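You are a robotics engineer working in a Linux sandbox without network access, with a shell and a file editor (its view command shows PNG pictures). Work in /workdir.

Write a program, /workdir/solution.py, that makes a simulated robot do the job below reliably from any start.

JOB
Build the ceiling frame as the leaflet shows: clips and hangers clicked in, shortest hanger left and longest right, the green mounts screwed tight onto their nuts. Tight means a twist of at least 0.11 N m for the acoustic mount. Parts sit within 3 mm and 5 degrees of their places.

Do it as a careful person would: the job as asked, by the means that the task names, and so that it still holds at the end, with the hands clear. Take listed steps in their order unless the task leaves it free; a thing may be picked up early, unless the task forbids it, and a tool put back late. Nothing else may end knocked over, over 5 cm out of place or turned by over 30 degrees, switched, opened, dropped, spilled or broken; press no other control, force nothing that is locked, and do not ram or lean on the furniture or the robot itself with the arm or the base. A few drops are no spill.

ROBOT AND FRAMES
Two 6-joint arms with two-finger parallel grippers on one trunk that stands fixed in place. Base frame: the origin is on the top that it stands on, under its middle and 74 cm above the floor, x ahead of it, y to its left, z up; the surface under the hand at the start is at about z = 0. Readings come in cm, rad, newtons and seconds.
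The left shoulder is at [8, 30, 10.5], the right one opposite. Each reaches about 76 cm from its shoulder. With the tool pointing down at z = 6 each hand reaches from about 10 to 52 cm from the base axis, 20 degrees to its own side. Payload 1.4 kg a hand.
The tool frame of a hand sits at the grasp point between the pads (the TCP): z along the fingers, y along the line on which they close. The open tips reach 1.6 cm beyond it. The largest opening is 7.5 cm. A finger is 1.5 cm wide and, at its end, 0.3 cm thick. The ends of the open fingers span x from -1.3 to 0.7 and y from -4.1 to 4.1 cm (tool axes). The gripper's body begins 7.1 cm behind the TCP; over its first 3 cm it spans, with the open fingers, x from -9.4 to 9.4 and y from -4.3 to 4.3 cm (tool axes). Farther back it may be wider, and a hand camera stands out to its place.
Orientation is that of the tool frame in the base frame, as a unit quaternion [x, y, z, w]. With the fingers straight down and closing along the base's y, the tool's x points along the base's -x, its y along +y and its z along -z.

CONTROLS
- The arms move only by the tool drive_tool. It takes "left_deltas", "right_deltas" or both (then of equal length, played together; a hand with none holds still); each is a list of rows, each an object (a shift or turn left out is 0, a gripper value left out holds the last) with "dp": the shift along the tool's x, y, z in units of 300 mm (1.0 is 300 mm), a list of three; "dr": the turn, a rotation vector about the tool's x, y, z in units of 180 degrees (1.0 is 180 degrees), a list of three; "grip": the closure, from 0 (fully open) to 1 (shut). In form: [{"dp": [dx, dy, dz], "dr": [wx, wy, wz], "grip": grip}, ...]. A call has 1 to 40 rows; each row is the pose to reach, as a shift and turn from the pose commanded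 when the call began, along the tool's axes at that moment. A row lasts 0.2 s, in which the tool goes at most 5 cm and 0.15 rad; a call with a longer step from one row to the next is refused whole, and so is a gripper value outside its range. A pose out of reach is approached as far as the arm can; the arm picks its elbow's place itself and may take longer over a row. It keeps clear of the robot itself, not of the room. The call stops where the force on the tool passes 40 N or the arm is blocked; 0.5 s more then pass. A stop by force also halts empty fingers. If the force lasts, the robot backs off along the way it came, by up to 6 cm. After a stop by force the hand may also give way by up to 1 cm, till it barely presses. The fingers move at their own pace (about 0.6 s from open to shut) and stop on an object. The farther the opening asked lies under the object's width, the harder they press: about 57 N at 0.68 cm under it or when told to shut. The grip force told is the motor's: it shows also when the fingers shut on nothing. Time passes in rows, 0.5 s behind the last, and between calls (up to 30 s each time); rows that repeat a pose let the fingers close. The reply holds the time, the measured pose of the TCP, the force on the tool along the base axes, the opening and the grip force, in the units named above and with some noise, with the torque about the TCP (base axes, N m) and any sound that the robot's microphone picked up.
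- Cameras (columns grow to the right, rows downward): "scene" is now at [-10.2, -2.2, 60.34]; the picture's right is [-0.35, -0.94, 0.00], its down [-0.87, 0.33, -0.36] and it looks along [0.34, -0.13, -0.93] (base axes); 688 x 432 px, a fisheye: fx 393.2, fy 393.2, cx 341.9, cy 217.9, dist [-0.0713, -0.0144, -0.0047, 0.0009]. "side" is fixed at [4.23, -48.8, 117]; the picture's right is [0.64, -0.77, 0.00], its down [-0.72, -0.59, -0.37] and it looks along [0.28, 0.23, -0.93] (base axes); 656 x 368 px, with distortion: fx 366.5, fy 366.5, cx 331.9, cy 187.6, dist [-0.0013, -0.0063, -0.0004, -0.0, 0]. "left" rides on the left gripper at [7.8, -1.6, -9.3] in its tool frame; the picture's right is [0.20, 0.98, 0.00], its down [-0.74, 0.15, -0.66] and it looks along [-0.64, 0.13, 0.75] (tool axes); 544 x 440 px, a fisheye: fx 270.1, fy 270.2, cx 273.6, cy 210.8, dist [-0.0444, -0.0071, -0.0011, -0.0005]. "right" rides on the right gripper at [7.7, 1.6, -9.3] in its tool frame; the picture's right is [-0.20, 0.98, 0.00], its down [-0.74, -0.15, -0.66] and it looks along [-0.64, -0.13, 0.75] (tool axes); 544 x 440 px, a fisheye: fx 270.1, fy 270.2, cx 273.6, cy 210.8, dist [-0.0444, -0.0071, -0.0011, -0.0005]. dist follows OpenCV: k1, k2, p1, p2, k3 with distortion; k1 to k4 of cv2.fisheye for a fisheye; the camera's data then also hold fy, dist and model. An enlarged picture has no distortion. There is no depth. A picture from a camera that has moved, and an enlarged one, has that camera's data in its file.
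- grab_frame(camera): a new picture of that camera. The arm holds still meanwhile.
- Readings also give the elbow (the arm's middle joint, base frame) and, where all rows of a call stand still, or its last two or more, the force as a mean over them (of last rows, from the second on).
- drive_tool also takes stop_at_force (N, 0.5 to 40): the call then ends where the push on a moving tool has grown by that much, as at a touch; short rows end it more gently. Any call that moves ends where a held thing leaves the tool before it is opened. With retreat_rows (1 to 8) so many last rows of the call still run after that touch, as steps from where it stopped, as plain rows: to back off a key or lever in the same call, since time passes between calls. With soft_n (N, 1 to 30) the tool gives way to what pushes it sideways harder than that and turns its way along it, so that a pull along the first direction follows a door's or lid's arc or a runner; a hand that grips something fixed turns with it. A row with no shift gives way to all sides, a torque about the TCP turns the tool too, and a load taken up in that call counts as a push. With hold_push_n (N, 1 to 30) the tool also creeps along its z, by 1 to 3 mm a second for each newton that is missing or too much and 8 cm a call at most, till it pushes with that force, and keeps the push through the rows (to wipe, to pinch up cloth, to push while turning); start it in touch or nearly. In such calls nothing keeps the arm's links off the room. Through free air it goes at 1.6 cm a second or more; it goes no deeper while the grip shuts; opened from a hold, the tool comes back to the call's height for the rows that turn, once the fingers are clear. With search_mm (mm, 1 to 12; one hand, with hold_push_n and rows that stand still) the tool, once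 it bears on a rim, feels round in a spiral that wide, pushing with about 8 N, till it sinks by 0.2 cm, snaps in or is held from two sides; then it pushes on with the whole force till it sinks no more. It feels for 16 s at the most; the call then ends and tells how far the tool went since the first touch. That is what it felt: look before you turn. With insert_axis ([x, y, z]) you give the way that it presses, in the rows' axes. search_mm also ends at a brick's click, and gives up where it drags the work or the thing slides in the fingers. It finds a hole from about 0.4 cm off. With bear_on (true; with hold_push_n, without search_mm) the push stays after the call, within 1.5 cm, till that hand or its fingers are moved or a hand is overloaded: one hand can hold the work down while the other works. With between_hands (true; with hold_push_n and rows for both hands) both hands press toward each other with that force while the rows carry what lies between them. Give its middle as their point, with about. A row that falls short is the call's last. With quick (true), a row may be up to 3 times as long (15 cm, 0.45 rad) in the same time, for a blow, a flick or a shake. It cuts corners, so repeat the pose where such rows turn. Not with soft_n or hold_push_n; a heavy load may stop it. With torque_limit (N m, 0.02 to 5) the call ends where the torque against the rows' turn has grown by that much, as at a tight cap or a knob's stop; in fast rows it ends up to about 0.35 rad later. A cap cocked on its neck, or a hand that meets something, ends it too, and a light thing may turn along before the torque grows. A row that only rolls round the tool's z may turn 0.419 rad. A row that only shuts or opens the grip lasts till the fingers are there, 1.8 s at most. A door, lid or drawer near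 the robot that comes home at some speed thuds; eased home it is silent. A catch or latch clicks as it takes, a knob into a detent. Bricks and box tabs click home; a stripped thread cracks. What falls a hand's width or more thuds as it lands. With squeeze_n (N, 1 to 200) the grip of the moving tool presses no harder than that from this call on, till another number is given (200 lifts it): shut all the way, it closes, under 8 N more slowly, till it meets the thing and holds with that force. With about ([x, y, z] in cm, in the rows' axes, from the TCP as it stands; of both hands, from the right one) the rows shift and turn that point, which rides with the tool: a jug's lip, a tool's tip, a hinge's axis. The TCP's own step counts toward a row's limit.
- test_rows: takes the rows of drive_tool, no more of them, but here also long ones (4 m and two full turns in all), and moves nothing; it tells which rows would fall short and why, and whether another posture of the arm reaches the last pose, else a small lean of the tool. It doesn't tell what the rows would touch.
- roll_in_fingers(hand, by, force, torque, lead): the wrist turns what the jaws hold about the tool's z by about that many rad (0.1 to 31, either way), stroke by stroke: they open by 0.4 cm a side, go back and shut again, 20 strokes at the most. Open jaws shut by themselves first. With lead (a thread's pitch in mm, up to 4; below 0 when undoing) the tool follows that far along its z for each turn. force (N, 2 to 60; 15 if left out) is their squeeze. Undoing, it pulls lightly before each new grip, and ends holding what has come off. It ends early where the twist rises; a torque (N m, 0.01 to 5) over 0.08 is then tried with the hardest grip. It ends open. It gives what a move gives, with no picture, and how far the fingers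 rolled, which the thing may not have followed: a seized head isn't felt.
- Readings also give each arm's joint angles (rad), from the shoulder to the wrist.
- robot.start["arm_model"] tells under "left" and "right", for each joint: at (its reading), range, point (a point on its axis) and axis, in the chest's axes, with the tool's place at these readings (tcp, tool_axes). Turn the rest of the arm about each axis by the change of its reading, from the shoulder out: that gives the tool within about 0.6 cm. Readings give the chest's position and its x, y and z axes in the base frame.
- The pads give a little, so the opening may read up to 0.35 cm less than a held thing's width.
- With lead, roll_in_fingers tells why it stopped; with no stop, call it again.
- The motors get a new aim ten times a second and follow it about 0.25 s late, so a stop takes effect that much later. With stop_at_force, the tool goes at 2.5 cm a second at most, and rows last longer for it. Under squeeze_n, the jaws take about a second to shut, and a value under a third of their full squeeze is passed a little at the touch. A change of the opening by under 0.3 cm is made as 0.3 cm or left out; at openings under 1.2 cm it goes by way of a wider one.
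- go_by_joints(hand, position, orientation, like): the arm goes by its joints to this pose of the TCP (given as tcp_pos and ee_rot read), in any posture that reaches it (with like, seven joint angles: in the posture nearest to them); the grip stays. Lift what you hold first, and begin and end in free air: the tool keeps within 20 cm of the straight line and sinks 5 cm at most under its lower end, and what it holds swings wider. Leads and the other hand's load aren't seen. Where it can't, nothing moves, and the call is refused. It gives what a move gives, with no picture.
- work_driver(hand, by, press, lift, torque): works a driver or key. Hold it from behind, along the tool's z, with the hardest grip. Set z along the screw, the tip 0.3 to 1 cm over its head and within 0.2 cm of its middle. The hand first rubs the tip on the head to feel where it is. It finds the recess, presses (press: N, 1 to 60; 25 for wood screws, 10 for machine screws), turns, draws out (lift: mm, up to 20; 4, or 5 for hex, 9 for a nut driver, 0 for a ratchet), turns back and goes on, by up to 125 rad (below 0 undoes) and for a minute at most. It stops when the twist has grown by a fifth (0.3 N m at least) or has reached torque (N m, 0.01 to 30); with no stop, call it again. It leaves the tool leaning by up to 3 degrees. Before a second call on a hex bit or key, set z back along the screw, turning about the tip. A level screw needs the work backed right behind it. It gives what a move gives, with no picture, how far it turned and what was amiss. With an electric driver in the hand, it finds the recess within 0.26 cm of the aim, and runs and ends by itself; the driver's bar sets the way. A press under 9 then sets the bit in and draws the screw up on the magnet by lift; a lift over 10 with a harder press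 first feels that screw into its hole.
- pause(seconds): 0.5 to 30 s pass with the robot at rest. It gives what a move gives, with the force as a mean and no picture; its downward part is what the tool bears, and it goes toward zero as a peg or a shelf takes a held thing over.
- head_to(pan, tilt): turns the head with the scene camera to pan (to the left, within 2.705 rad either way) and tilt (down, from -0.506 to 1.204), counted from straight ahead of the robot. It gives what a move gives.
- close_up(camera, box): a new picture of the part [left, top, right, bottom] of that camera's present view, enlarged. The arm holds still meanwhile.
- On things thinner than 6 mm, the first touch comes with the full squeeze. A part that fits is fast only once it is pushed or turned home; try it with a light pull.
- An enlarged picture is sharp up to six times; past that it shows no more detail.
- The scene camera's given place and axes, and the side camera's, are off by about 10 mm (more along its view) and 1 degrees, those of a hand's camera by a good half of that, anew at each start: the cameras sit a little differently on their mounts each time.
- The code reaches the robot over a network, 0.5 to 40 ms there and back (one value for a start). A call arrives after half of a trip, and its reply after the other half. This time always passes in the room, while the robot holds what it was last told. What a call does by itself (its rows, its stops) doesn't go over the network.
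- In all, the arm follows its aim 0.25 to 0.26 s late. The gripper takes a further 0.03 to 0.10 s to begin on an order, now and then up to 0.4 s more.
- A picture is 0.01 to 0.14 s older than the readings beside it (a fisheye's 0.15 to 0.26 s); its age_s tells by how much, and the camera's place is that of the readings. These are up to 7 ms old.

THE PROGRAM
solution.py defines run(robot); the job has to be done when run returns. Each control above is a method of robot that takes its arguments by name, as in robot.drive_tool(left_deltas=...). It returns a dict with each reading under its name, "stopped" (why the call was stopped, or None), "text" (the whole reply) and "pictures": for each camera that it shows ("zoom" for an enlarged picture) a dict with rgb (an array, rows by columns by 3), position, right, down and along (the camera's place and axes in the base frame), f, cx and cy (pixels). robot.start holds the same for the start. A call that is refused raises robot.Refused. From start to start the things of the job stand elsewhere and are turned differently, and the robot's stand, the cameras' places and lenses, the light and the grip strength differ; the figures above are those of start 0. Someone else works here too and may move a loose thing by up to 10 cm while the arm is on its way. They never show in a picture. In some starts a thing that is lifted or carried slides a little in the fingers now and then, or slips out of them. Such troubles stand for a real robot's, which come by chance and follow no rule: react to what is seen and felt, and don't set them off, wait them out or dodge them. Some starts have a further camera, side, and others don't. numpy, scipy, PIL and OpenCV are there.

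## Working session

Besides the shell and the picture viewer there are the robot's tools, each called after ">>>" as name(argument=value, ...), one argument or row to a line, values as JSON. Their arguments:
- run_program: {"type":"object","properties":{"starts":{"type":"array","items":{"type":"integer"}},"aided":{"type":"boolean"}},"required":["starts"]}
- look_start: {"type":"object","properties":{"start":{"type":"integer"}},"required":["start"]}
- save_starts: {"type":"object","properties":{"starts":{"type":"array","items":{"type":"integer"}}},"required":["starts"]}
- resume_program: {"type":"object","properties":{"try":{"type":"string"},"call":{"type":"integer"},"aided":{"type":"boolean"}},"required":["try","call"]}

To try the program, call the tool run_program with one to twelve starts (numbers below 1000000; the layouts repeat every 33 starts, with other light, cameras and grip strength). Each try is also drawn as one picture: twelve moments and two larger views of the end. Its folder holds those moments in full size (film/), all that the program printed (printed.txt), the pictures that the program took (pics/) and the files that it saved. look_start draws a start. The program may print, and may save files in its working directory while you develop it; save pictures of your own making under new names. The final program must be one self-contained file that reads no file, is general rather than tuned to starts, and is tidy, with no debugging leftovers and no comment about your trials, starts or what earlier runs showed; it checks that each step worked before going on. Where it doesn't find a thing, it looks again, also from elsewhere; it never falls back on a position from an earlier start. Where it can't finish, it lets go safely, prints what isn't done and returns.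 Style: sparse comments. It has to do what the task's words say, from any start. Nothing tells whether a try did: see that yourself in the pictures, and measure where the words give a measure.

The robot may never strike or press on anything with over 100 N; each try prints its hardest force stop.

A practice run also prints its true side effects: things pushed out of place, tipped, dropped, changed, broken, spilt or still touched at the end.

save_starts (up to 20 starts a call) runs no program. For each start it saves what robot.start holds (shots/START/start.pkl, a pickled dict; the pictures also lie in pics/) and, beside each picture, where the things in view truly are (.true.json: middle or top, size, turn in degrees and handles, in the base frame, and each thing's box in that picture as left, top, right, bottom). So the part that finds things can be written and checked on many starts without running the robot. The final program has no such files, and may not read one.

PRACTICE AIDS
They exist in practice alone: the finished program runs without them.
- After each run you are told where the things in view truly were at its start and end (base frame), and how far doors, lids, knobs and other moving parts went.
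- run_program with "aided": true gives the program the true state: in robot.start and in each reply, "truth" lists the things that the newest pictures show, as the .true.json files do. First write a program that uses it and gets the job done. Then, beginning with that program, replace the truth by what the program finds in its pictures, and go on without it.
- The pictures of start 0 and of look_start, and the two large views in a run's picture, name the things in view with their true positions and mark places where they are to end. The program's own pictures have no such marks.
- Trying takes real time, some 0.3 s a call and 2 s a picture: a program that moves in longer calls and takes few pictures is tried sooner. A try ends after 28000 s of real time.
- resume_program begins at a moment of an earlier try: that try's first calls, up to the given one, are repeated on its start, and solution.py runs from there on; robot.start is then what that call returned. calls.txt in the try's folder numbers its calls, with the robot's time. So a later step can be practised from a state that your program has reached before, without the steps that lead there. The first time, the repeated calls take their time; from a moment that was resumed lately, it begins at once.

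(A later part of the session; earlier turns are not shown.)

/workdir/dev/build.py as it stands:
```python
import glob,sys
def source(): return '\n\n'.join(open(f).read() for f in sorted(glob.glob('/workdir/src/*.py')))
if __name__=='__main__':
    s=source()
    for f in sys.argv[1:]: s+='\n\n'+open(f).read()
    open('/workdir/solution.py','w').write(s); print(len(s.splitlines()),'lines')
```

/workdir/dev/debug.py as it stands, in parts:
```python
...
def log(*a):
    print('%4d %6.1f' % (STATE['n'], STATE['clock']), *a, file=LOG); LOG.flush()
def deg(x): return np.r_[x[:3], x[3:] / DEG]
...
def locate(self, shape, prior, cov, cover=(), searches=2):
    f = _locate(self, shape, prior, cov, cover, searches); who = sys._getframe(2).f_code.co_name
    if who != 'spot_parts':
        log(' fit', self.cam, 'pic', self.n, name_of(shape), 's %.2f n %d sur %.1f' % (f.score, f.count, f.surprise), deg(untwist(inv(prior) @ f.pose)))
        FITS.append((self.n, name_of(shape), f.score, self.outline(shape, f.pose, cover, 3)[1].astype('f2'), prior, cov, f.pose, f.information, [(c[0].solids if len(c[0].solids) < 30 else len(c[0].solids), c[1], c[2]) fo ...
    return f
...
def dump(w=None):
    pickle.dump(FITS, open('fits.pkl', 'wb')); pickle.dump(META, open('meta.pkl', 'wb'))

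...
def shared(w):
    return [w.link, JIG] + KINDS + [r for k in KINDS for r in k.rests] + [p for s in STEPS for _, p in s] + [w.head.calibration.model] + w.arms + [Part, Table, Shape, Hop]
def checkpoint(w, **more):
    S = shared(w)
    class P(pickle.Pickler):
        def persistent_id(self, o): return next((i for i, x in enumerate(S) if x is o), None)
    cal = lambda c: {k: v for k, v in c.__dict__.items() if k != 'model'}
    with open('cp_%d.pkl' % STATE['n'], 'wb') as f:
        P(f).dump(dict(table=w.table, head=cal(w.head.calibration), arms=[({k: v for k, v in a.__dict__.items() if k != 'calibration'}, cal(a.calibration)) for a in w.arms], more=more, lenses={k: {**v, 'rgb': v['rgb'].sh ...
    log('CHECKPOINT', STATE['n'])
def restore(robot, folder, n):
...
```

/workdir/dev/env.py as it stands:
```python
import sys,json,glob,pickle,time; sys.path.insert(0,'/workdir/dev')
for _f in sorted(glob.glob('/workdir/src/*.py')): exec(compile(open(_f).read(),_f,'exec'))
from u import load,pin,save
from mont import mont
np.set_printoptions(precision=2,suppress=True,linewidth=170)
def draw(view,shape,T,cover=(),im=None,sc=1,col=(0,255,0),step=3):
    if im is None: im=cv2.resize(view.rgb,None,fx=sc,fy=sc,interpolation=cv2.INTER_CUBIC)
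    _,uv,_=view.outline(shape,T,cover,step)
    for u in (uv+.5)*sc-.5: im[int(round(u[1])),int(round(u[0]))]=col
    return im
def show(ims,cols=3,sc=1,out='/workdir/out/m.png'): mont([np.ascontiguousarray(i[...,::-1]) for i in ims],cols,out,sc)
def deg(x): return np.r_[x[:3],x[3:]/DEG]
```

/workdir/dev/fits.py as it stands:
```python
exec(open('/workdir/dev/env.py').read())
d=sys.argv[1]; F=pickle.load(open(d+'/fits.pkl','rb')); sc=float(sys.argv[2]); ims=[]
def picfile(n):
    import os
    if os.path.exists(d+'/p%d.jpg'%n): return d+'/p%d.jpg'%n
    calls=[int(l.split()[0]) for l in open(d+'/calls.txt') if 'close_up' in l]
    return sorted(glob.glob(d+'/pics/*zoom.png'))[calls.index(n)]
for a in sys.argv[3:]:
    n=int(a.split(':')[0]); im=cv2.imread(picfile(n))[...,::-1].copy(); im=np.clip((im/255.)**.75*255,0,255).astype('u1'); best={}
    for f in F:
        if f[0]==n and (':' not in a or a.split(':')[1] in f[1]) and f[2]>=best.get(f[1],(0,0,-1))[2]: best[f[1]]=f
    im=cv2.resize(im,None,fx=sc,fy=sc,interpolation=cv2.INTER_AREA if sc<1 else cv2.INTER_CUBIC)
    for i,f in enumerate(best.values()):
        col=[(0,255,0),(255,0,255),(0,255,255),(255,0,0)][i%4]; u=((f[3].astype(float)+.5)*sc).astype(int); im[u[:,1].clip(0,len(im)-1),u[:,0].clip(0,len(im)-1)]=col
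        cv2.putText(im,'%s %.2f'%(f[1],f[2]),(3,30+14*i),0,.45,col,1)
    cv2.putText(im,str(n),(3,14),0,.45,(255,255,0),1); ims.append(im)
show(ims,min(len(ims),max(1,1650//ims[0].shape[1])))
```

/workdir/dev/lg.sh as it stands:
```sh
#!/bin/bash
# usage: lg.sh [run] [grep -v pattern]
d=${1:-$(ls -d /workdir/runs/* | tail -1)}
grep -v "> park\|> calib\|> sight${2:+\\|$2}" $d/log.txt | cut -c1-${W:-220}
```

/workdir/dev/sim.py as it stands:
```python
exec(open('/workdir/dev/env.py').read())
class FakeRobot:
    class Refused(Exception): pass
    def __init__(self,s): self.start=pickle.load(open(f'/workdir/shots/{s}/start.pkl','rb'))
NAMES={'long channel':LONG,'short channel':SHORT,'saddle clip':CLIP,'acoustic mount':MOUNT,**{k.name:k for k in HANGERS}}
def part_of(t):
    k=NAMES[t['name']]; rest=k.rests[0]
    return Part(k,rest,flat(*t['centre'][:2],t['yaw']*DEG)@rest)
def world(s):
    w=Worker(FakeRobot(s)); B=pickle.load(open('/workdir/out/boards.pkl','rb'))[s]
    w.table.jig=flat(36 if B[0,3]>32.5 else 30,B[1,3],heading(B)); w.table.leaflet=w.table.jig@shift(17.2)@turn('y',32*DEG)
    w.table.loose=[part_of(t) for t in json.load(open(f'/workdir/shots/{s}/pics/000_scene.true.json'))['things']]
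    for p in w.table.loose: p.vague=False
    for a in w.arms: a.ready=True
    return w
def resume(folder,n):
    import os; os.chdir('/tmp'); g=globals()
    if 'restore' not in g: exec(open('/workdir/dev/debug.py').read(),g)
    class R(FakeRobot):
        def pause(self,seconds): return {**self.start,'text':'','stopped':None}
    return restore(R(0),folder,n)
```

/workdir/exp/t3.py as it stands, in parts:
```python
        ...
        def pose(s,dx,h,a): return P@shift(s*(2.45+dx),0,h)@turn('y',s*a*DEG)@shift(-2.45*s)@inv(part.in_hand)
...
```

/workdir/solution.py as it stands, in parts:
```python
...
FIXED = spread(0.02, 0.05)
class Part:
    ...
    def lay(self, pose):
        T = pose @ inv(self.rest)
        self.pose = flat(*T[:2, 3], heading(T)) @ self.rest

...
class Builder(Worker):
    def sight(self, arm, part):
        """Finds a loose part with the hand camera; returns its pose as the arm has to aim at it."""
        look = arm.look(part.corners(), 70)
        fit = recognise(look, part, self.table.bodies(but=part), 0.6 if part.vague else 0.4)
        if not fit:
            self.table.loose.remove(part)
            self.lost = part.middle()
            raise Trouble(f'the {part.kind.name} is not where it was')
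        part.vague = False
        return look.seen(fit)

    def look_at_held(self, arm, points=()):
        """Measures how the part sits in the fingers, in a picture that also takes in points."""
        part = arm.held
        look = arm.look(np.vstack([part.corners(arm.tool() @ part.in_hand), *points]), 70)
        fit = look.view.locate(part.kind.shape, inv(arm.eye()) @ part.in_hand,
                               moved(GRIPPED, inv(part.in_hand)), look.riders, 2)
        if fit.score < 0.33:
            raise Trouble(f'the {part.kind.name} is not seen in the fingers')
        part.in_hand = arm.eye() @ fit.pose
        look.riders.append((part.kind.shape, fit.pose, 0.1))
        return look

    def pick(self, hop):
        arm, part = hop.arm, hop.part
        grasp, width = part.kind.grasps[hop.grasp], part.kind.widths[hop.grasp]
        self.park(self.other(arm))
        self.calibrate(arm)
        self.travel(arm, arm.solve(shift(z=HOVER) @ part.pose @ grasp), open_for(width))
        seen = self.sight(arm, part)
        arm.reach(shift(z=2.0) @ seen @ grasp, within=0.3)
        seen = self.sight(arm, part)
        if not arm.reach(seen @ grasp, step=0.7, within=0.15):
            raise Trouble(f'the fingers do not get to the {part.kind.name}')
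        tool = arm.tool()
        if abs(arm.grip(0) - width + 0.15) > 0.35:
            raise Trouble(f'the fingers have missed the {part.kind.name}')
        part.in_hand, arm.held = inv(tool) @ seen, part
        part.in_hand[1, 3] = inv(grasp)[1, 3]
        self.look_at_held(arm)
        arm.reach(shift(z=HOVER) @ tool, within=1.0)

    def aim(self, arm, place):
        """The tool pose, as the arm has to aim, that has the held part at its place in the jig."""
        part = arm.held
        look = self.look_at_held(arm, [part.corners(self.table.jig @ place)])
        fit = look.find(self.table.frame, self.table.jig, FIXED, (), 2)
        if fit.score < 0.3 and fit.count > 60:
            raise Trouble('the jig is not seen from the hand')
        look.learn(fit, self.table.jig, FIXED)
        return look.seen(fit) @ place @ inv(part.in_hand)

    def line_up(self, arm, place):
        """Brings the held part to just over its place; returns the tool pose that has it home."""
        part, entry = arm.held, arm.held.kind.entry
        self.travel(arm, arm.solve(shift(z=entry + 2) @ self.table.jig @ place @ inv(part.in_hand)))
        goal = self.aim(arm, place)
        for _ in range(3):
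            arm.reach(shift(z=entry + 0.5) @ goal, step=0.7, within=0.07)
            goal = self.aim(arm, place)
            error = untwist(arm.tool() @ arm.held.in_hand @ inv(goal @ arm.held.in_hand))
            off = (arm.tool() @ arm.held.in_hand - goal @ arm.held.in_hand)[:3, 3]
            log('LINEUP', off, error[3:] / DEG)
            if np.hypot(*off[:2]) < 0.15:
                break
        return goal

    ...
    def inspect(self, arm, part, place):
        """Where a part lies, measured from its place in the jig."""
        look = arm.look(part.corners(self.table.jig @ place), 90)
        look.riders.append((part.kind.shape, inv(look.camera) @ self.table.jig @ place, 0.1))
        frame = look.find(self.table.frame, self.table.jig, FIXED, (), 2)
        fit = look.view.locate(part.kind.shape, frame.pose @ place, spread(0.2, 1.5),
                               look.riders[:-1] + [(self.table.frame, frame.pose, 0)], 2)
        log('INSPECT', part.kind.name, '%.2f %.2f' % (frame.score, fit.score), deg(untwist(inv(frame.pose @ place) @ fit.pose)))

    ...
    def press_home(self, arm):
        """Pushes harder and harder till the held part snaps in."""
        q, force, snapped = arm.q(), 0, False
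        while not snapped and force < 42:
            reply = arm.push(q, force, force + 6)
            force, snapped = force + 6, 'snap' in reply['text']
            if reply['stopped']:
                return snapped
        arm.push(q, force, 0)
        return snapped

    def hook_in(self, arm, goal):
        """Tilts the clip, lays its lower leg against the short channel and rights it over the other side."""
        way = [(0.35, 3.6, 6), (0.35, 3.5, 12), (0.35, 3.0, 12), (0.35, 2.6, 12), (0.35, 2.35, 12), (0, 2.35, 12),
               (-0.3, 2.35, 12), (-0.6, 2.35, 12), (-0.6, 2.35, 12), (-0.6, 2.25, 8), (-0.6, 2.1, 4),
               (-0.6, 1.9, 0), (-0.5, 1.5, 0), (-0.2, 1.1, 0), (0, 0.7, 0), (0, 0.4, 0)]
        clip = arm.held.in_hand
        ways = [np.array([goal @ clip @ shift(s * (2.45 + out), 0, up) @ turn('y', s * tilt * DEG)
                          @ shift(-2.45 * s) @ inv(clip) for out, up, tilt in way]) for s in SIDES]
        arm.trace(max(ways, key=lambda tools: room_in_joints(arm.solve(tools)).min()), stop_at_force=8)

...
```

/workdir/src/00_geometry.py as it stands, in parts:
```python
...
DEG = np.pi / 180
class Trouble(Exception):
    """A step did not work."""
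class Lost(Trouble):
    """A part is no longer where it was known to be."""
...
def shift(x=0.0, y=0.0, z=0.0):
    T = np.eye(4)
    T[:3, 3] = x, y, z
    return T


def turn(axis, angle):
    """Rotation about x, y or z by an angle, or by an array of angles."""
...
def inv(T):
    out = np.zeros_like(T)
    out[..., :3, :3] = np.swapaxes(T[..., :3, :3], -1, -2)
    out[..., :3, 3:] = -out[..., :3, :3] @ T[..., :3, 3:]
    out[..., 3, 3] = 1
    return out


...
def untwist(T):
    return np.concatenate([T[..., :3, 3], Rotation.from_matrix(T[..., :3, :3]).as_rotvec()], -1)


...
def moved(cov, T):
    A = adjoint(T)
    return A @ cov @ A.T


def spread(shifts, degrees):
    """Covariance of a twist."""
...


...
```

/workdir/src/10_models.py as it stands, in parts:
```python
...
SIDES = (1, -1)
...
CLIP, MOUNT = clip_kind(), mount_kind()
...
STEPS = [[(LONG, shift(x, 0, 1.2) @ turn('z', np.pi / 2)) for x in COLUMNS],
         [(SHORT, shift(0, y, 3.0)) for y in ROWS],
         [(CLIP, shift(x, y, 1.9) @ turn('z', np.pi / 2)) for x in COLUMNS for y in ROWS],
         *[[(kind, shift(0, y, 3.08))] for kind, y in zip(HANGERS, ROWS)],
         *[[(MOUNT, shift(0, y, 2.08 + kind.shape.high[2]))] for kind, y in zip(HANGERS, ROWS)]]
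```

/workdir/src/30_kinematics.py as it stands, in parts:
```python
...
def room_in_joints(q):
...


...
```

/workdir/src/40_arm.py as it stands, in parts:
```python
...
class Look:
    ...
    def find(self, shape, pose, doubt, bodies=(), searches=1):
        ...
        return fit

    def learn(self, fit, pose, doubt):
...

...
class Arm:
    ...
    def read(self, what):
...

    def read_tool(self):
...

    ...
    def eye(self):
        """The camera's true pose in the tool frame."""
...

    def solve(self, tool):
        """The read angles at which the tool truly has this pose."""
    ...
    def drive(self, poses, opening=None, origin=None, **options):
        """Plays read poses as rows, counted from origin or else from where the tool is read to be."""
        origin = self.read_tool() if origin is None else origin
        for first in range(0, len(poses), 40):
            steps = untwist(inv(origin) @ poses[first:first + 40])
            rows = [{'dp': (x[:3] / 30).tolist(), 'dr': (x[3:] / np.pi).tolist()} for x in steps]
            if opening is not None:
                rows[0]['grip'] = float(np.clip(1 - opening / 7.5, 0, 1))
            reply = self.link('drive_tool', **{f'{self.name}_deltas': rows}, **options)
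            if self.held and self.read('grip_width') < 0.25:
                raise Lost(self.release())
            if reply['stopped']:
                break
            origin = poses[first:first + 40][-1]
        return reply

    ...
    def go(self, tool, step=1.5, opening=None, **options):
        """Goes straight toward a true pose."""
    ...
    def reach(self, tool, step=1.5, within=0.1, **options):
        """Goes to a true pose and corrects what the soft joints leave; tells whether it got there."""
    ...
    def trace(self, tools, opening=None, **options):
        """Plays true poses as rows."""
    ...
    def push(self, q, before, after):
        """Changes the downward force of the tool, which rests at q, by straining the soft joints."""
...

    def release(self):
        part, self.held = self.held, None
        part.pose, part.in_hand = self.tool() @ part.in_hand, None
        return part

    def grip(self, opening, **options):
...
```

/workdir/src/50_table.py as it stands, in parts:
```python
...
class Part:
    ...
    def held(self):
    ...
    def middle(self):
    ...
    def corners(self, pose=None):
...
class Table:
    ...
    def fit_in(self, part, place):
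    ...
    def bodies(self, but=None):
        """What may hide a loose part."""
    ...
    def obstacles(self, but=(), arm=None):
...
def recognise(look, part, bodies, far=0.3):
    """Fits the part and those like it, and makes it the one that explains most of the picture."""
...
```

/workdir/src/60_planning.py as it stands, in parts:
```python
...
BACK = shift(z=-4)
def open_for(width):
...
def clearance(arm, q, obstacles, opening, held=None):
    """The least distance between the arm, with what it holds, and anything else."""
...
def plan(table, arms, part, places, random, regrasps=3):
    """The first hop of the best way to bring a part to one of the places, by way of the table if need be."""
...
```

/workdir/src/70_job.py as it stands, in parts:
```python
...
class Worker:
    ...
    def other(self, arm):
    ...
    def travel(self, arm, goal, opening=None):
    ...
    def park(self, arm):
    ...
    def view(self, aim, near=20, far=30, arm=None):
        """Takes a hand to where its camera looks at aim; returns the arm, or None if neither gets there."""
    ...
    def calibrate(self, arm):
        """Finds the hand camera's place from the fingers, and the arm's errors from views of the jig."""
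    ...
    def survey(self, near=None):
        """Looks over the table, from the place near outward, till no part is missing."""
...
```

```bash
cd /workdir && python3 - <<'E'
import re
s=open('src/40_arm.py').read()
s=s.replace('''    def release(self):
''','''    def feel_down(self, most):
        """Lowers the tool till it no longer follows, and eases off; tells whether it met something."""
        top, lag = self.read('tcp_pos')[2], 0
        while lag < 0.7 and top - self.read('tcp_pos')[2] < most:
            before = self.read_tool()
            self.drive(np.array([shift(z=-0.3) @ before] * 2))
            sunk = before[2, 3] - self.read('tcp_pos')[2]
            lag = lag + 0.3 - sunk if sunk < 0.15 else 0
        if lag >= 0.7:
            self.drive(np.array([shift(z=lag) @ self.read_tool()] * 2))
        return lag >= 0.7

    def release(self):
''')
open('src/40_arm.py','w').write(s)
E
cat > src/80_skills.py <<'E'
# ---------------------------------------------------------------- handling

GRIPPED = spread((0.25, 0.06, 0.25), (1.5, 3, 1.5))


class Builder(Worker):
    def sight(self, arm, part):
        """Finds a loose part with the hand camera; returns its pose as the arm has to aim at it."""
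        look, kind = arm.look(part.corners(), 70), part.kind
        fit = recognise(look, part, self.table.bodies(but=part), 0.6 if part.vague else 0.4)
        if not fit:
            raise Lost(part)
        part.vague = False
        if part.kind is not kind:
            raise Trouble(f'the {kind.name} turns out to be a {part.kind.name}')
        return look.seen(fit)

    def look_at_held(self, arm, points=()):
        """Measures how the part sits in the fingers, in a picture that also takes in points."""
        part = arm.held
        look = arm.look(np.vstack([part.corners(arm.tool() @ part.in_hand), *points]), 70)
        fit = look.view.locate(part.kind.shape, inv(arm.eye()) @ part.in_hand,
                               moved(GRIPPED, inv(part.in_hand)), look.riders, 2)
        if fit.score < 0.33:
            raise Trouble(f'the {part.kind.name} is not seen in the fingers')
        part.in_hand = arm.eye() @ fit.pose
        look.riders.append((part.kind.shape, fit.pose, 0.1))
        return look

    def withdraw(self, arm):
        """Backs the hand off: upward or, with empty fingers, along them if that is clearer."""
        ways = [(4, 0), (3, 0.5)] + ([] if arm.held else [(3, 1.5), (2, 3), (0.3, 4)])
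        tools = np.array([[shift(z=up * t) @ arm.tool() @ shift(z=-back * t) for t in (0.2, 0.5, 1)]
                          for up, back in ways])
        q = arm.solve(tools)
        room = clearance(arm, q, self.table.obstacles(), arm.read('grip_width'), arm.held).sum(1)
        arm.go(tools[(room + 50 * np.minimum(room_in_joints(q).min(1), 0)).argmax(), -1], step=1.0)

    def pick(self, hop):
        arm, part, grasp = hop.arm, hop.part, hop.grasp
        self.travel(arm, arm.solve(part.pose @ grasp.pose @ BACK), open_for(grasp.width))
        seen = self.sight(arm, part)
        arm.reach(seen @ grasp.pose @ shift(z=-2), within=0.3)
        seen = self.sight(arm, part)
        if not arm.reach(seen @ grasp.pose, step=0.7, within=0.15):
            raise Trouble(f'the fingers do not get to the {part.kind.name}')
        tool = arm.tool()
        if abs(arm.grip(0) - grasp.width + 0.1) > 0.35:
            raise Trouble(f'the fingers have missed the {part.kind.name}')
        part.in_hand, part.grasp, arm.held = inv(tool) @ seen, grasp, part
        part.in_hand[1, 3] = inv(grasp.pose)[1, 3]
        self.look_at_held(arm)
        self.withdraw(arm)

    def aim(self, arm, place):
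        """The tool pose, as the arm has to aim, that has the held part at its place in the jig."""
        part = arm.held
        look = self.look_at_held(arm, [part.corners(self.table.jig @ place)])
        fit = look.find(self.table.frame, self.table.jig, FIXED, (), 2)
        if fit.score < 0.3 and fit.count > 60:
            raise Trouble('the jig is not seen from the hand')
        look.learn(fit, self.table.jig, FIXED)
        return look.seen(fit) @ place @ inv(part.in_hand)

    def line_up(self, arm, place):
        """Brings the held part to just over its place; returns the tool pose that has it home."""
        part, entry = arm.held, arm.held.kind.entry
        self.travel(arm, arm.solve(shift(z=entry + 1.5) @ self.table.jig @ place @ inv(part.in_hand)))
        goal = self.aim(arm, place)
        for _ in range(3):
            arm.reach(shift(z=entry + 0.5) @ goal, step=0.7, within=0.07)
            goal = self.aim(arm, place)
            error = untwist(arm.tool() @ arm.held.in_hand @ inv(goal @ arm.held.in_hand))
            off = (arm.tool() @ arm.held.in_hand - goal @ arm.held.in_hand)[:3, 3]
            log('LINEUP', off, error[3:] / DEG)
            if np.hypot(*off[:2]) < 0.15:
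                break
        return goal

    def let_go(self, arm, more=0.9):
        part = arm.release()
        arm.grip(min(part.grasp.width + more, 7.5))
        self.withdraw(arm)

    def inspect(self, arm, part, place):
        """Where a part lies, measured from its place in the jig."""
        look = arm.look(part.corners(self.table.jig @ place), 90)
        look.riders.append((part.kind.shape, inv(look.camera) @ self.table.jig @ place, 0.1))
        frame = look.find(self.table.frame, self.table.jig, FIXED, (), 2)
        fit = look.view.locate(part.kind.shape, frame.pose @ place, spread(0.2, 1.5),
                               look.riders[:-1] + [(self.table.frame, frame.pose, 0)], 2)
        log('INSPECT', part.kind.name, '%.2f %.2f' % (frame.score, fit.score), deg(untwist(inv(frame.pose @ place) @ fit.pose)))

    def lay_channel(self, arm, place):
        goal = self.line_up(arm, place)
        arm.reach(shift(z=0.15) @ goal, step=0.4, within=0.2)
        self.let_go(arm)

    def put_down(self, hop):
        arm, part = hop.arm, hop.part
        self.travel(arm, arm.solve(shift(z=2) @ hop.pose @ inv(part.in_hand) @ shift(z=-1)))
        self.look_at_held(arm)
        goal = hop.pose @ inv(part.in_hand)
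        arm.reach(shift(z=1.2) @ goal, within=0.5)
        arm.go(shift(z=0.5) @ goal, step=0.4)
        met = arm.feel_down(1.8)
        log('DOWN', met, (arm.tool() - goal)[:3, 3])
        self.let_go(arm, 2.2)
        part.rest, part.vague = hop.rest, True
        part.lay(part.pose)

    def press_home(self, arm):
        """Pushes harder and harder till the held part snaps in."""
        q, force, snapped = arm.q(), 0, False
        while not snapped and force < 42:
            reply = arm.push(q, force, force + 6)
            force, snapped = force + 6, 'snap' in reply['text']
            if reply['stopped']:
                return snapped
        arm.push(q, force, 0)
        return snapped

    def hook_in(self, arm, goal):
        """Tilts the clip, lays its lower leg against the short channel and rights it over the other side."""
        way = [(0.35, 3.6, 6), (0.35, 3.5, 12), (0.35, 3.0, 12), (0.35, 2.6, 12), (0.35, 2.35, 12), (0, 2.35, 12),
               (-0.3, 2.35, 12), (-0.6, 2.35, 12), (-0.6, 2.35, 12), (-0.6, 2.25, 8), (-0.6, 2.1, 4),
               (-0.6, 1.9, 0), (-0.5, 1.5, 0), (-0.2, 1.1, 0), (0, 0.7, 0), (0, 0.4, 0)]
        clip = arm.held.in_hand
        ways = [np.array([goal @ clip @ shift(s * (2.45 + out), 0, up) @ turn('y', s * tilt * DEG)
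                          @ shift(-2.45 * s) @ inv(clip) for out, up, tilt in way]) for s in SIDES]
        arm.trace(max(ways, key=lambda tools: room_in_joints(arm.solve(tools)).min()))

    def click_in(self, arm, place):
        part = arm.held
        goal = self.line_up(arm, place)
        if part.kind is CLIP:
            self.hook_in(arm, goal)
        else:
            arm.go(shift(z=0.8) @ goal, step=0.3)
        met = arm.feel_down(1.5)
        log('SEATED', met, (arm.tool() - goal)[:3, 3])
        log('SNAP', self.press_home(arm), (arm.tool() - goal)[:3, 3])
        self.let_go(arm)
E
cat > exp/t2.py <<'E'
def upgrade(w):
    for a in w.arms: a.__dict__.setdefault('failed',[])
    for p in w.table.loose+w.table.fitted: p.__dict__.setdefault('grasp',None)
def show_hop(hop):
    T=hop.pose@hop.grasp.pose; P=hop.part.pose@hop.grasp.pose
    log('HOP',hop.part.kind.name,hop.arm.name,hop.part.middle(),'lean %.0f'%(np.arccos(-P[2,2])/DEG),'to',T[:3,3],'lean %.0f'%(np.arccos(-T[2,2])/DEG),'width',hop.grasp.width,hop.place is not None,'cost %.1f'%hop.cost)
def run(robot):
    try:
        w,_=restore(robot,'020_start2',428); t=w.table; upgrade(w)
        for step in STEPS[3:7]:
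            places=[p for _,p in step if not any(f.place is p for f in t.fitted)]; kind=step[0][0]
            while places:
                hop=min(filter(None,(plan(t,w.arms,p,places,w.random) for p in t.loose if p.kind is kind)),key=lambda h:h.cost)
                arm=hop.arm; show_hop(hop)
                w.park(w.other(arm)); w.calibrate(arm)
                try: w.pick(hop)
                except Lost as e:
                    t.loose.remove(e.part); w.withdraw(arm); w.survey(e.part.middle()); continue
                place=inv(t.jig)@hop.pose
                if hop.place is None: w.put_down(hop)
                elif kind is MOUNT:
                    goal=w.line_up(arm,place); w.link('pause',seconds=0.5); checkpoint(w,goal=goal,arm=arm,place=place); return
                else:
                    w.click_in(arm,place); w.inspect(arm,hop.part,place); t.fit_in(hop.part,hop.place); places=[p for p in places if p is not hop.place]
                w.link('pause',seconds=0.5); checkpoint(w)
    except Exception: traceback.print_exc(file=sys.stdout)
    finally: dump()
E
sed -i 's/+ \[Part, Table, Shape, Hop\]/+ [Part, Table, Shape, Hop, Grasp]/' dev/debug.py
python3 dev/t_plan.py 2 0; python3 dev/build.py dev/debug.py exp/t2.py; tail -3 runs/020_start2/calls.txt; head -3 runs/020_start2/calls.txt
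```

```text
2 0 R0 R8 | R8 L8 L8 | R6 R6 R6 R18 R18 R18L12 | L2L52L12 | L42L18 | L60R18 | L16 | L24 | | 4s
0 -16 R0 R0 | R8 L16 L24 | R6 R6 R6 R12 R30 R42R12 | L42R12 | L10R42R12 | L68R12 | L24 | L32R16 | | 4s
1580 lines
426 535.1 s drive_tool
427 535.1 s close_up
428 536.8 s pause
1 1.5 s drive_tool
2 3.1 s drive_tool
3 4.3 s head_to
```

>>> resume_program(
  try="020_start2",
  call=428,
)

```text
start 2: the program ran to its end; ended at 905 s after 279 calls; force stops 0; side effects: cf mount0 is still touched; picture: runs/021_start2/film.png
truly, at the start (base frame, cm): long channel middle [28.2, -24.1, 0.9], turned 9.0 degrees; long channel middle [29.7, -34.3, 0.9], turned -2.0 degrees; short channel middle [14.1, -6.1, 0.9], turned 82.0 degrees; short channel middle [22.3, 21.0, 0.9], turned 12.0 degrees; short channel middle [36.6, 36.2, 0.9], turned -4.0 degrees; saddle clip middle [16.6, -49.6, 1.6], turned -125.0 degrees; saddle clip middle [22.9, -58.5, 1.6], turned -149.0 degrees; saddle clip middle [34.9, -50.6, 1.6], turned 21.0 degrees; saddle clip middle [25.0, -50.0, 1.6], turned -116.0 degrees; saddle clip middle [51.0, -37.6, 1.6], turned -80.0 degrees; saddle clip middle [53.4, -47.1, 1.6], turned 157.0 degrees; short hanger middle [38.0, 47.2, 1.3], turned -28.0 degrees; medium hanger middle [27.9, 50.5, 1.3], turned -110.0 degrees; long hanger middle [18.1, 45.4, 1.0], turned -52.0 degrees; acoustic mount middle [44.0, 20.5, 1.5], turned 54.0 degrees; acoustic mount middle [46.3, 28.3, 1.5], turned -105.0 degrees
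truly, at the end (base frame, cm): long channel middle [43.2, -2.1, 2.1], turned 90.0 degrees; long channel middle [28.8, -1.9, 2.1], turned 90.0 degrees; short channel middle [36.0, -12.5, 3.9], turned 0.0 degrees; short channel middle [36.0, -2.0, 3.9], turned 0.0 degrees; short channel middle [36.0, 8.5, 3.9], turned 0.0 degrees; saddle clip middle [16.6, -49.6, 1.6], turned -125.0 degrees; saddle clip middle [28.8, -1.9, 3.5], turned -91.0 degrees; saddle clip middle [43.1, -12.6, 3.6], turned 89.0 degrees; saddle clip middle [28.8, -12.5, 3.6], turned -90.0 degrees; saddle clip middle [28.9, 8.6, 3.5], turned -91.0 degrees; saddle clip middle [43.2, 8.4, 3.5], turned -91.0 degrees; short hanger middle [36.0, 8.5, 7.0], turned -180.0 degrees; medium hanger middle [36.0, -2.0, 8.0], turned 0.0 degrees; long hanger middle [36.0, -12.5, 9.0], turned 0.0 degrees; acoustic mount middle [36.0, 8.5, 12.6], turned 48.0 degrees; acoustic mount middle [46.3, 28.3, 1.5], turned -105.0 degrees
```

```bash
cd /workdir && cat runs/021_start2/printed.txt | tail -5; W=170 dev/lg.sh "" " \. \| fit " | head -90
```

```text
 429  538.5 HOP short hanger left [38.2  48.77  1.3 ] lean 2 to [29.49 30.47  2.5 ] lean 2 width 1.0 False cost 10.3
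 429  538.5 > pick 
 439  550.2 > put_down 
 453  565.4 DOWN True [ 0.04 -0.16 -0.79]
 453  565.4 > let_go left 
 456  569.3 CHECKPOINT 456
 456  569.3 HOP short hanger left [30.19 32.7   1.3 ] lean 38 to [33.15 47.87  6.99] lean 52 width 1.0 False cost 7.6
 456  569.3 > pick 
 464  578.2 > put_down 
 473  590.5 DOWN True [0.29 0.05 0.01]
 473  590.5 > let_go left 
 476  594.5 CHECKPOINT 476
 476  594.5 HOP short hanger left [34.43 47.71  3.75] lean 12 to [35.98 10.08 10.31] lean 12 width 1.0 True cost 3.1
 476  594.5 > pick 
 484  603.5 > click_in left 
 484  603.5 > line_up left 
 491  610.9 LINEUP [-0.16 -0.05  1.98] [ 0.19  0.3  -0.53]
 493  612.5 LINEUP [-0.1  -0.16  2.23] [-0.3  -0.2  -0.35]
 497  616.1 LINEUP [-0.08 -0.06  2.36] [-0.13  0.22 -0.23]
 505  625.2 SEATED True [ 0.07 -0.01 -0.03]
 510  634.7 SNAP True [ 0.07 -0.01 -0.15]
 510  634.7 > let_go left
 513  637.5 INSPECT short hanger 0.60 0.63 [ 0.06 -0.   -0.06 -0.49 -0.32  0.43]
 514  639.6 CHECKPOINT 514
 514  639.6 HOP medium hanger left [28.14 52.2   1.3 ] lean 48 to [16.62 18.05  2.59] lean 42 width 3.4 False cost 8.1
 514  639.6 > pick 
 523  651.9 > put_down 
 531  662.8 DOWN True [-0.06 -0.09  0.82]
 531  662.8 > let_go left 
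 534  666.7 CHECKPOINT 534
 534  666.7 HOP medium hanger left [15.82 17.55  4.75] lean 6 to [14.11 11.76  9.24] lean 6 width 1.0 False cost 6.4
 534  666.7 > pick 
 536  671.0 ! trouble in sight the medium hanger is gone
 536  671.0 ! trouble in pick the medium hanger is gone
 537  672.6 > survey 
 537  672.6 > search_by_hand 
 549  687.2 > search_by_head  
 552  688.5 > confirm
 564  707.7 HOP medium hanger left [21.87 19.4   1.3 ] lean 22 to [ 28.51 -26.56   8.7 ] lean 68 width 1.0 False cost 8.3
 565  711.7 > pick 
 574  721.7 > put_down 
 586  737.3 DOWN True [-0.03 -0.64 -0.03]
 586  737.3 > let_go left 
 589  741.0 CHECKPOINT 589
 589  741.0 HOP medium hanger right [ 29.38 -28.32   4.75] lean 18 to [35.87 -0.42 12.28] lean 18 width 1.0 True cost 3.4
 590  747.9 > pick 
 598  756.3 > click_in right 
 598  756.3 > line_up right 
 605  763.8 LINEUP [-0.16  0.34  1.97] [-0.03 -0.09  0.31]
 609  767.5 LINEUP [-0.05  0.1   2.3 ] [ 0.06 -0.17  0.22]
 616  776.0 SEATED True [0.07 0.06 0.02]
 621  785.5 SNAP True [ 0.18  0.03 -0.07]
 621  785.5 > let_go right
 624  788.3 INSPECT medium hanger 0.57 0.67 [ 0.17  0.   -0.13  0.33 -0.33 -0.32]
 625  790.5 CHECKPOINT 625
 625  790.5 HOP long hanger left [17.76 47.17  1.07] lean 36 to [17.02 -4.11  7.6 ] lean 60 width 0.58 False cost 8.0
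 626  794.8 > pick 
 635  806.4 > put_down 
 645  821.9 DOWN True [ 0.07 -0.27 -0.17]
 645  821.9 > let_go left 
 648  825.8 CHECKPOINT 648
 648  825.8 HOP long hanger right [16.83 -5.51  5.75] lean 18 to [ 35.85 -10.92  14.28] lean 18 width 1.0 True cost 3.3
 649  832.1 > pick 
 658  844.5 > click_in right 
 658  844.5 > line_up right 
 664  851.4 LINEUP [0.1  0.07 2.27] [ 1.33 -0.36 -0.72]
 672  860.5 SEATED True [-0.06 -0.09  0.  ]
 677  870.0 SNAP True [ 0.1   0.05 -0.12]
 677  870.0 > let_go right
 680  872.9 INSPECT long hanger 0.59 0.67 [-0.13  0.04 -0.2   0.18  0.58 -0.64]
 681  874.9 CHECKPOINT 681
 681  874.9 HOP mount left [44.19 22.04  1.51] lean 16 to [36.   10.19 13.2 ] lean 16 width 3.8 True cost 3.2
 682  878.6 > pick 
 692  889.4 > line_up left 
 698  895.4 LINEUP [-0.18 -0.09  1.16] [0.48 0.25 0.13]
 703  900.1 LINEUP [0.1  0.11 1.63] [-0.03 -0.27 -0.3 ]
 706  902.9 LINEUP [ 0.02 -0.02  1.51] [-0.21  0.03  0.1 ]
 707  904.9 CHECKPOINT 707
```

View /workdir/runs/021_start2/film.png

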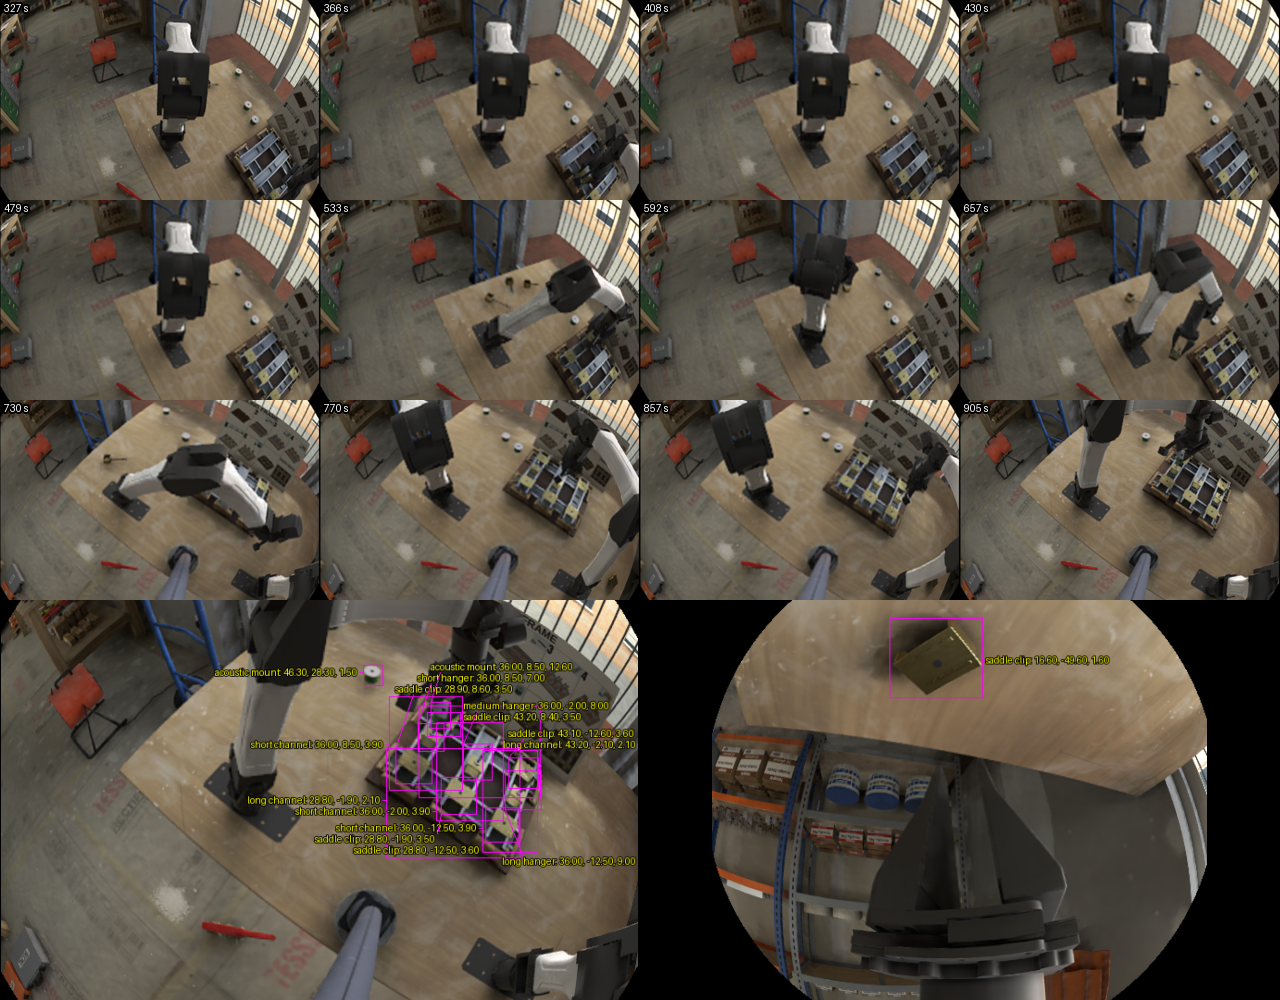

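```bash
cd /workdir && W=190 dev/lg.sh "" | awk '($1>=497 && $1<=511) || ($1>=515 && $1<=536)' | sed 's/ M \[[^]]*\]//'
```

```text
 497  616.1  fit left pic 497 short hanger s 0.58 n 356 sur 0.2 [-0.01 -0.02  0.01 -0.12  0.01 -0.26]
 497  616.1  fit left pic 497 frame s 0.54 n 998 sur 1.2 [ 0.1   0.14 -0.    0.19 -0.01  0.11]
 497  616.1 LINEUP [-0.08 -0.06  2.36] [-0.13  0.22 -0.23]
 498  618.7  . drive l 7  [36.36  9.16 10.78] F [-0.4  0.6  0.3] w 0.99 57.2 stops so far: 1
 499  619.7  . drive l 2  [36.32  9.18 10.42] F [ 0.5 -0.5 -0.1] w 0.99 57.1 stops so far: 1
 500  620.6  . drive l 2  [36.39  9.13 10.24] F [0.3 0.  0.4] w 0.99 57.8 stops so far: 1
 501  621.5  . drive l 2  [36.34  9.15  9.9 ] F [ 0.4 -0.9  1.8] w 0.99 57.0 stops so far: 1
 502  622.5  . drive l 2  [36.36  9.17  9.89] F [ 2.  -1.7  4.3] w 0.99 57.4 stops so far: 1
 503  623.4  . drive l 2  [36.37  9.17  9.87] F [ 1.4 -1.9  5.7] w 0.99 57.4 stops so far: 1
 504  624.3  . drive l 2  [36.38  9.17  9.86] F [ 1.1 -1.7  7.2] w 0.99 56.8 stops so far: 1
 505  625.2  . drive l 2  [36.37  9.17  9.89] F [-1.1 -0.5  0.4] w 0.99 57.4 stops so far: 1
 505  625.2 SEATED True [ 0.07 -0.01 -0.03]
 506  626.8  . drive l 5  [36.37  9.17  9.84] F [-0.9  0.6  6.1] w 0.99 56.6 stops so far: 1
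 507  628.3  . drive l 5  [36.37  9.16  9.8 ] F [ 0.2  0.4 12.2] w 0.99 57.5 stops so far: 1
 508  629.8  . drive l 5  [36.36  9.16  9.77] F [-1.6  0.1 17.5] w 0.99 56.8 stops so far: 1
 509  631.4  . drive l 5  [36.32  9.22  9.63] F [-0.4 -0.3 22.1] w 0.99 57.4 heard: snap | stops so far: 1
 510  634.7  . drive l 14  [36.37  9.17  9.78] F [-0.9 -0.5  0. ] w 0.99 56.8 stops so far: 1
 510  634.7 SNAP True [ 0.07 -0.01 -0.15]
 510  634.7 > let_go left
 511  635.8  . drive l 2  [36.46  9.16  9.72] F [ 0.9 -0.9  1.3] w 1.87 0.1 stops so far: 1
 515  643.7  . drive l 14  [28.14 49.13  4.31] F [ 3.9 -0.5  2.2] w 5.59 0.0 stops so far: 1
 516  643.7  fit left pic 516 short hanger s 0.49 n 343 sur 2.1 [-0.27 -0.6  -0.84 -1.23  1.04 -0.23]
 516  643.7  fit left pic 516 medium hanger s 0.54 n 370 sur 2.1 [-0.27 -0.59 -0.82 -1.13  1.01 -0.19]
 516  643.7  fit left pic 516 long hanger s 0.31 n 440 sur 2.2 [-0.05 -0.52 -0.84  0.46 -0.69 -0.73]
 517  645.3  . drive l 3  [28.27 51.84  3.11] F [ 0.4 -0.8  0.9] w 5.59 0.0 stops so far: 1
 518  645.3  fit left pic 518 short hanger s 0.42 n 324 sur 1.6 [-0.28  0.37 -0.   -0.19  0.59 -0.22]
 518  645.3  fit left pic 518 medium hanger s 0.51 n 384 sur 1.8 [-0.31  0.45  0.22  0.48  0.45 -0.16]
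 518  645.3  fit left pic 518 long hanger s 0.28 n 463 sur 2.2 [-0.17  0.48  0.02  1.86 -0.63 -0.67]
 519  647.1  . drive l 4  [28.97 52.31  1.09] F [-0.4 -0.9 -0.2] w 5.59 0.1 stops so far: 1
 520  648.0  . drive l 2  [29.14 52.6   1.37] F [ 0.2 -0.9 -0.2] w 5.59 0.0 stops so far: 1
 521  650.1  . drive l 2  [29.15 52.63  1.44] F [-0.3 -0.6  0. ] w 3.3 57.0 stops so far: 1
 522  650.1  fit left pic 522 medium hanger s 0.53 n 296 sur 0.5 [ 0.1  -0.    0.02 -0.22  0.26  0.07]
 523  651.9  . drive l 5  [29.07 52.59  5.04] F [ 0.7 -0.5 -1.1] w 3.3 57.1 stops so far: 1
 523  651.9 > put_down 
 524  656.6  . drive l 19  [17.73 17.3   6.05] F [ 1.4 -1.2  0.1] w 3.3 57.2 stops so far: 1
 525  656.6  fit left pic 525 medium hanger s 0.44 n 367 sur 2.0 [ 0.09  0.   -0.14  0.44  4.74 -0.13]
 526  658.0  . drive l 3  [16.86 16.59  4.66] F [-1.9 -0.3  0.3] w 3.3 56.6 stops so far: 1
 527  659.1  . drive l 3  [16.93 16.58  4.22] F [-0.9  1.4  1.1] w 3.3 56.7 stops so far: 1
 528  660.0  . drive l 2  [16.98 16.63  4.22] F [ 0.5 -0.2  4.5] w 3.3 56.3 stops so far: 1
 529  661.0  . drive l 2  [16.95 16.6   4.22] F [ 0.1 -0.5  6.5] w 3.3 57.1 stops so far: 1
 530  661.9  . drive l 2  [16.97 16.6   4.24] F [-0.6  0.9  8.9] w 3.3 56.5 stops so far: 1
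 531  662.8  . drive l 2  [16.96 16.6   4.24] F [ 1.6 -0.5  2.5] w 3.3 56.4 stops so far: 1
 531  662.8 DOWN True [-0.06 -0.09  0.82]
 531  662.8 > let_go left 
 532  664.0  . drive l 2  [16.99 16.55  4.3 ] F [ 0.6 -0.3  1.7] w 5.61 0.0 stops so far: 1
 533  665.7  . drive l 6  [18.76 17.58  7.84] F [ 0.  -1.  -0.8] w 5.61 0.0 stops so far: 1
 534  666.7  . pause r 0 {'seconds': 0.5} [ 18.65 -48.95  14.6 ] F [ 0.7 -0.8  0.2] w 6.09 0.0 stops so far: 1
 534  666.7 CHECKPOINT 534
 534  666.7 HOP medium hanger left [15.82 17.55  4.75] lean 6 to [14.11 11.76  9.24] lean 6 width 1.0 False cost 6.4
 534  666.7 > pick 
 535  671.0  . drive l 14  [16.36 16.52 13.5 ] F [-0.2  0.4  0.2] w 3.21 0.0 stops so far: 1
 536  671.0  fit left pic 536 short hanger s 0.12 n 303 sur 3.7 [-1.93 -0.04 -0.03 -1.23  0.36 -1.07]
 536  671.0  fit left pic 536 medium hanger s 0.09 n 329 sur 3.2 [-1.87 -0.03  0.06 -0.69 -0.05  0.17]
 536  671.0  fit left pic 536 long hanger s 0.08 n 300 sur 3.4 [-2.06 -0.02  0.06 -0.42 -0.24  0.37]
 536  671.0 ! trouble in sight the medium hanger is gone
 536  671.0 ! trouble in pick the medium hanger is gone
```

```bash
cd /workdir && grep " fit " runs/021_start2/log.txt | awk '{print $6,$7,$8}' | grep -i "hanger\|mount" | awk '{print $1}' | uniq | tr '\n' ' '; python3 dev/fits.py runs/021_start2 0.42 458 492 522 525 536 606 680 706
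```

```text
431 433 438 441 458 460 463 466 478 480 483 486 491 493 497 513 516 518 522 525 536 541 542 543 544 545 546 547 548 552 554 556 558 559 561 567 569 573 576 592 594 597 600 605 609 624 628 630 634 637 651 653 657 660 664 680 684 687 691 694 698 703 706 Traceback (most recent call last):
  File "/workdir/dev/fits.py", line 9, in <module>
    n=int(a.split(':')[0]); im=cv2.imread(picfile(n))[...,::-1].copy(); im=np.clip((im/255.)**.75*255,0,255).astype('u1'); best={}
                                          ~~~~~~~^^^
  File "/workdir/dev/fits.py", line 7, in picfile
    return sorted(glob.glob(d+'/pics/*zoom.png'))[calls.index(n)]
                                                  ~~~~~~~~~~~^^^
ValueError: 492 is not in list
```

```bash
cd /workdir && python3 dev/fits.py runs/021_start2 0.42 460 466 497 522:medium 525 536:medium 680 706
```

```text
(no output)
```

View /workdir/out/m.png

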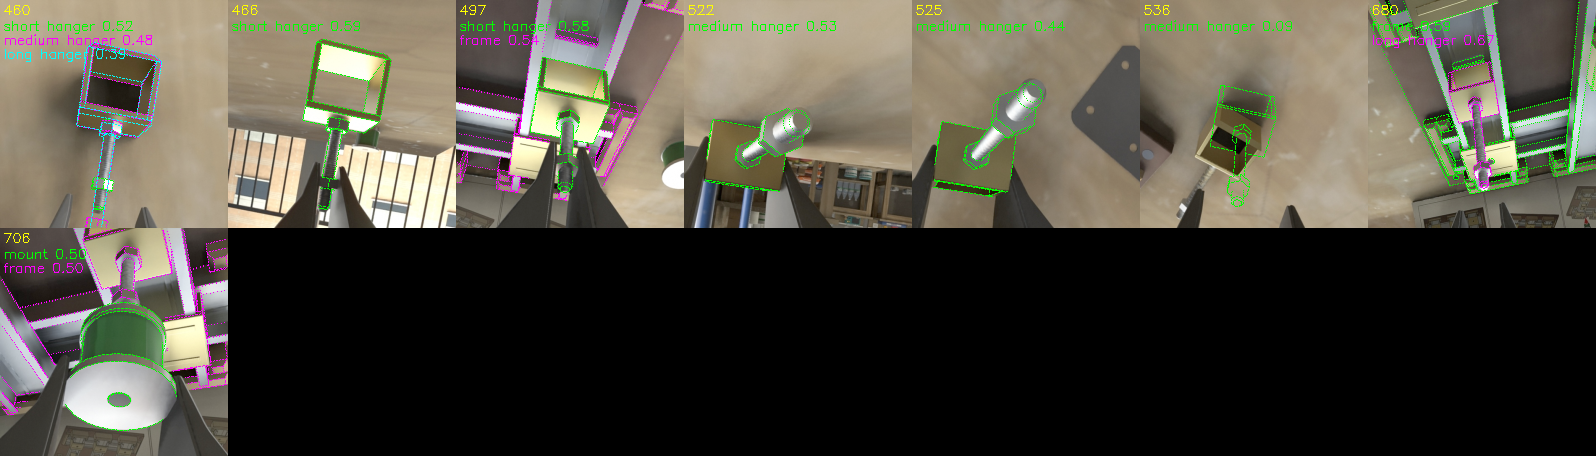

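```bash
cd /workdir && cat > exp/t4.py <<'E'
def run(robot):
    try:
        w,m=restore(robot,'021_start2',707); t=w.table; arm,goal,place=m['arm'],m['goal'],m['place']; part=arm.held
        def where(tag):
            arm.look(part.corners(t.jig@place),40)
            log(tag,'off',(arm.tool()@hand-seat)[:3,3],[(x['centre'],x['yaw'],x['tilt'],{k:v for k,v in x.items() if k not in('name','centre','yaw','tilt','size','box','foot_top_z')}) for x in STATE['truth'] if 'mount' in x['name']][:1])
        hand=part.in_hand; seat=goal@hand
        A=np.arange(-180,181,4)*DEG; axis=shift(*seat[:3,3])
        def tool(a,z): return axis@shift(z=z)@turn('z',a)@inv(axis)@goal
        q=arm.solve(tool(A,0.5)); ok=(room_in_joints(q)>0.04)&(clearance(arm,q,t.obstacles(),5)>0.3)
        log('RANGE',(A[ok]/DEG).round())
        i=j=45
        while ok[i-1]: i-=1
        while ok[j+1]: j+=1
        lo,hi=A[i],A[j]
        log('met',arm.feel_down(1.6)); where('DOWN')
        def sweep(a,b,z0,z1,**k):
            n=int(abs(a-b)/(7*DEG))+2; f=np.r_[np.linspace(0,1,n)[1:],1,1]
            return arm.trace([tool(a+(b-a)*u,z0+(z1-z0)*u) for u in f],**k)
        z=(arm.tool()@hand-seat)[2,3]
        sweep(0,hi,z,z-0.2); where('BACK')
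        for k in range(8):
            z=(arm.tool()@hand-seat)[2,3]
            sweep(hi,lo,z,z-0.05); where('STROKE%d'%k)
            z=(arm.tool()@hand-seat)[2,3]
            arm.held=None; arm.grip(4.8); sweep(lo,hi,z,z); where('OPEN')
            arm.grip(0,squeeze_n=15)
        w.link('pause',seconds=0.5); checkpoint(w,**m,lo=lo,hi=hi,hand=hand,part=part)
    except Exception: traceback.print_exc(file=sys.stdout)
    finally: dump()
E
python3 dev/build.py dev/debug.py exp/t4.py
```

```text
1583 lines
```

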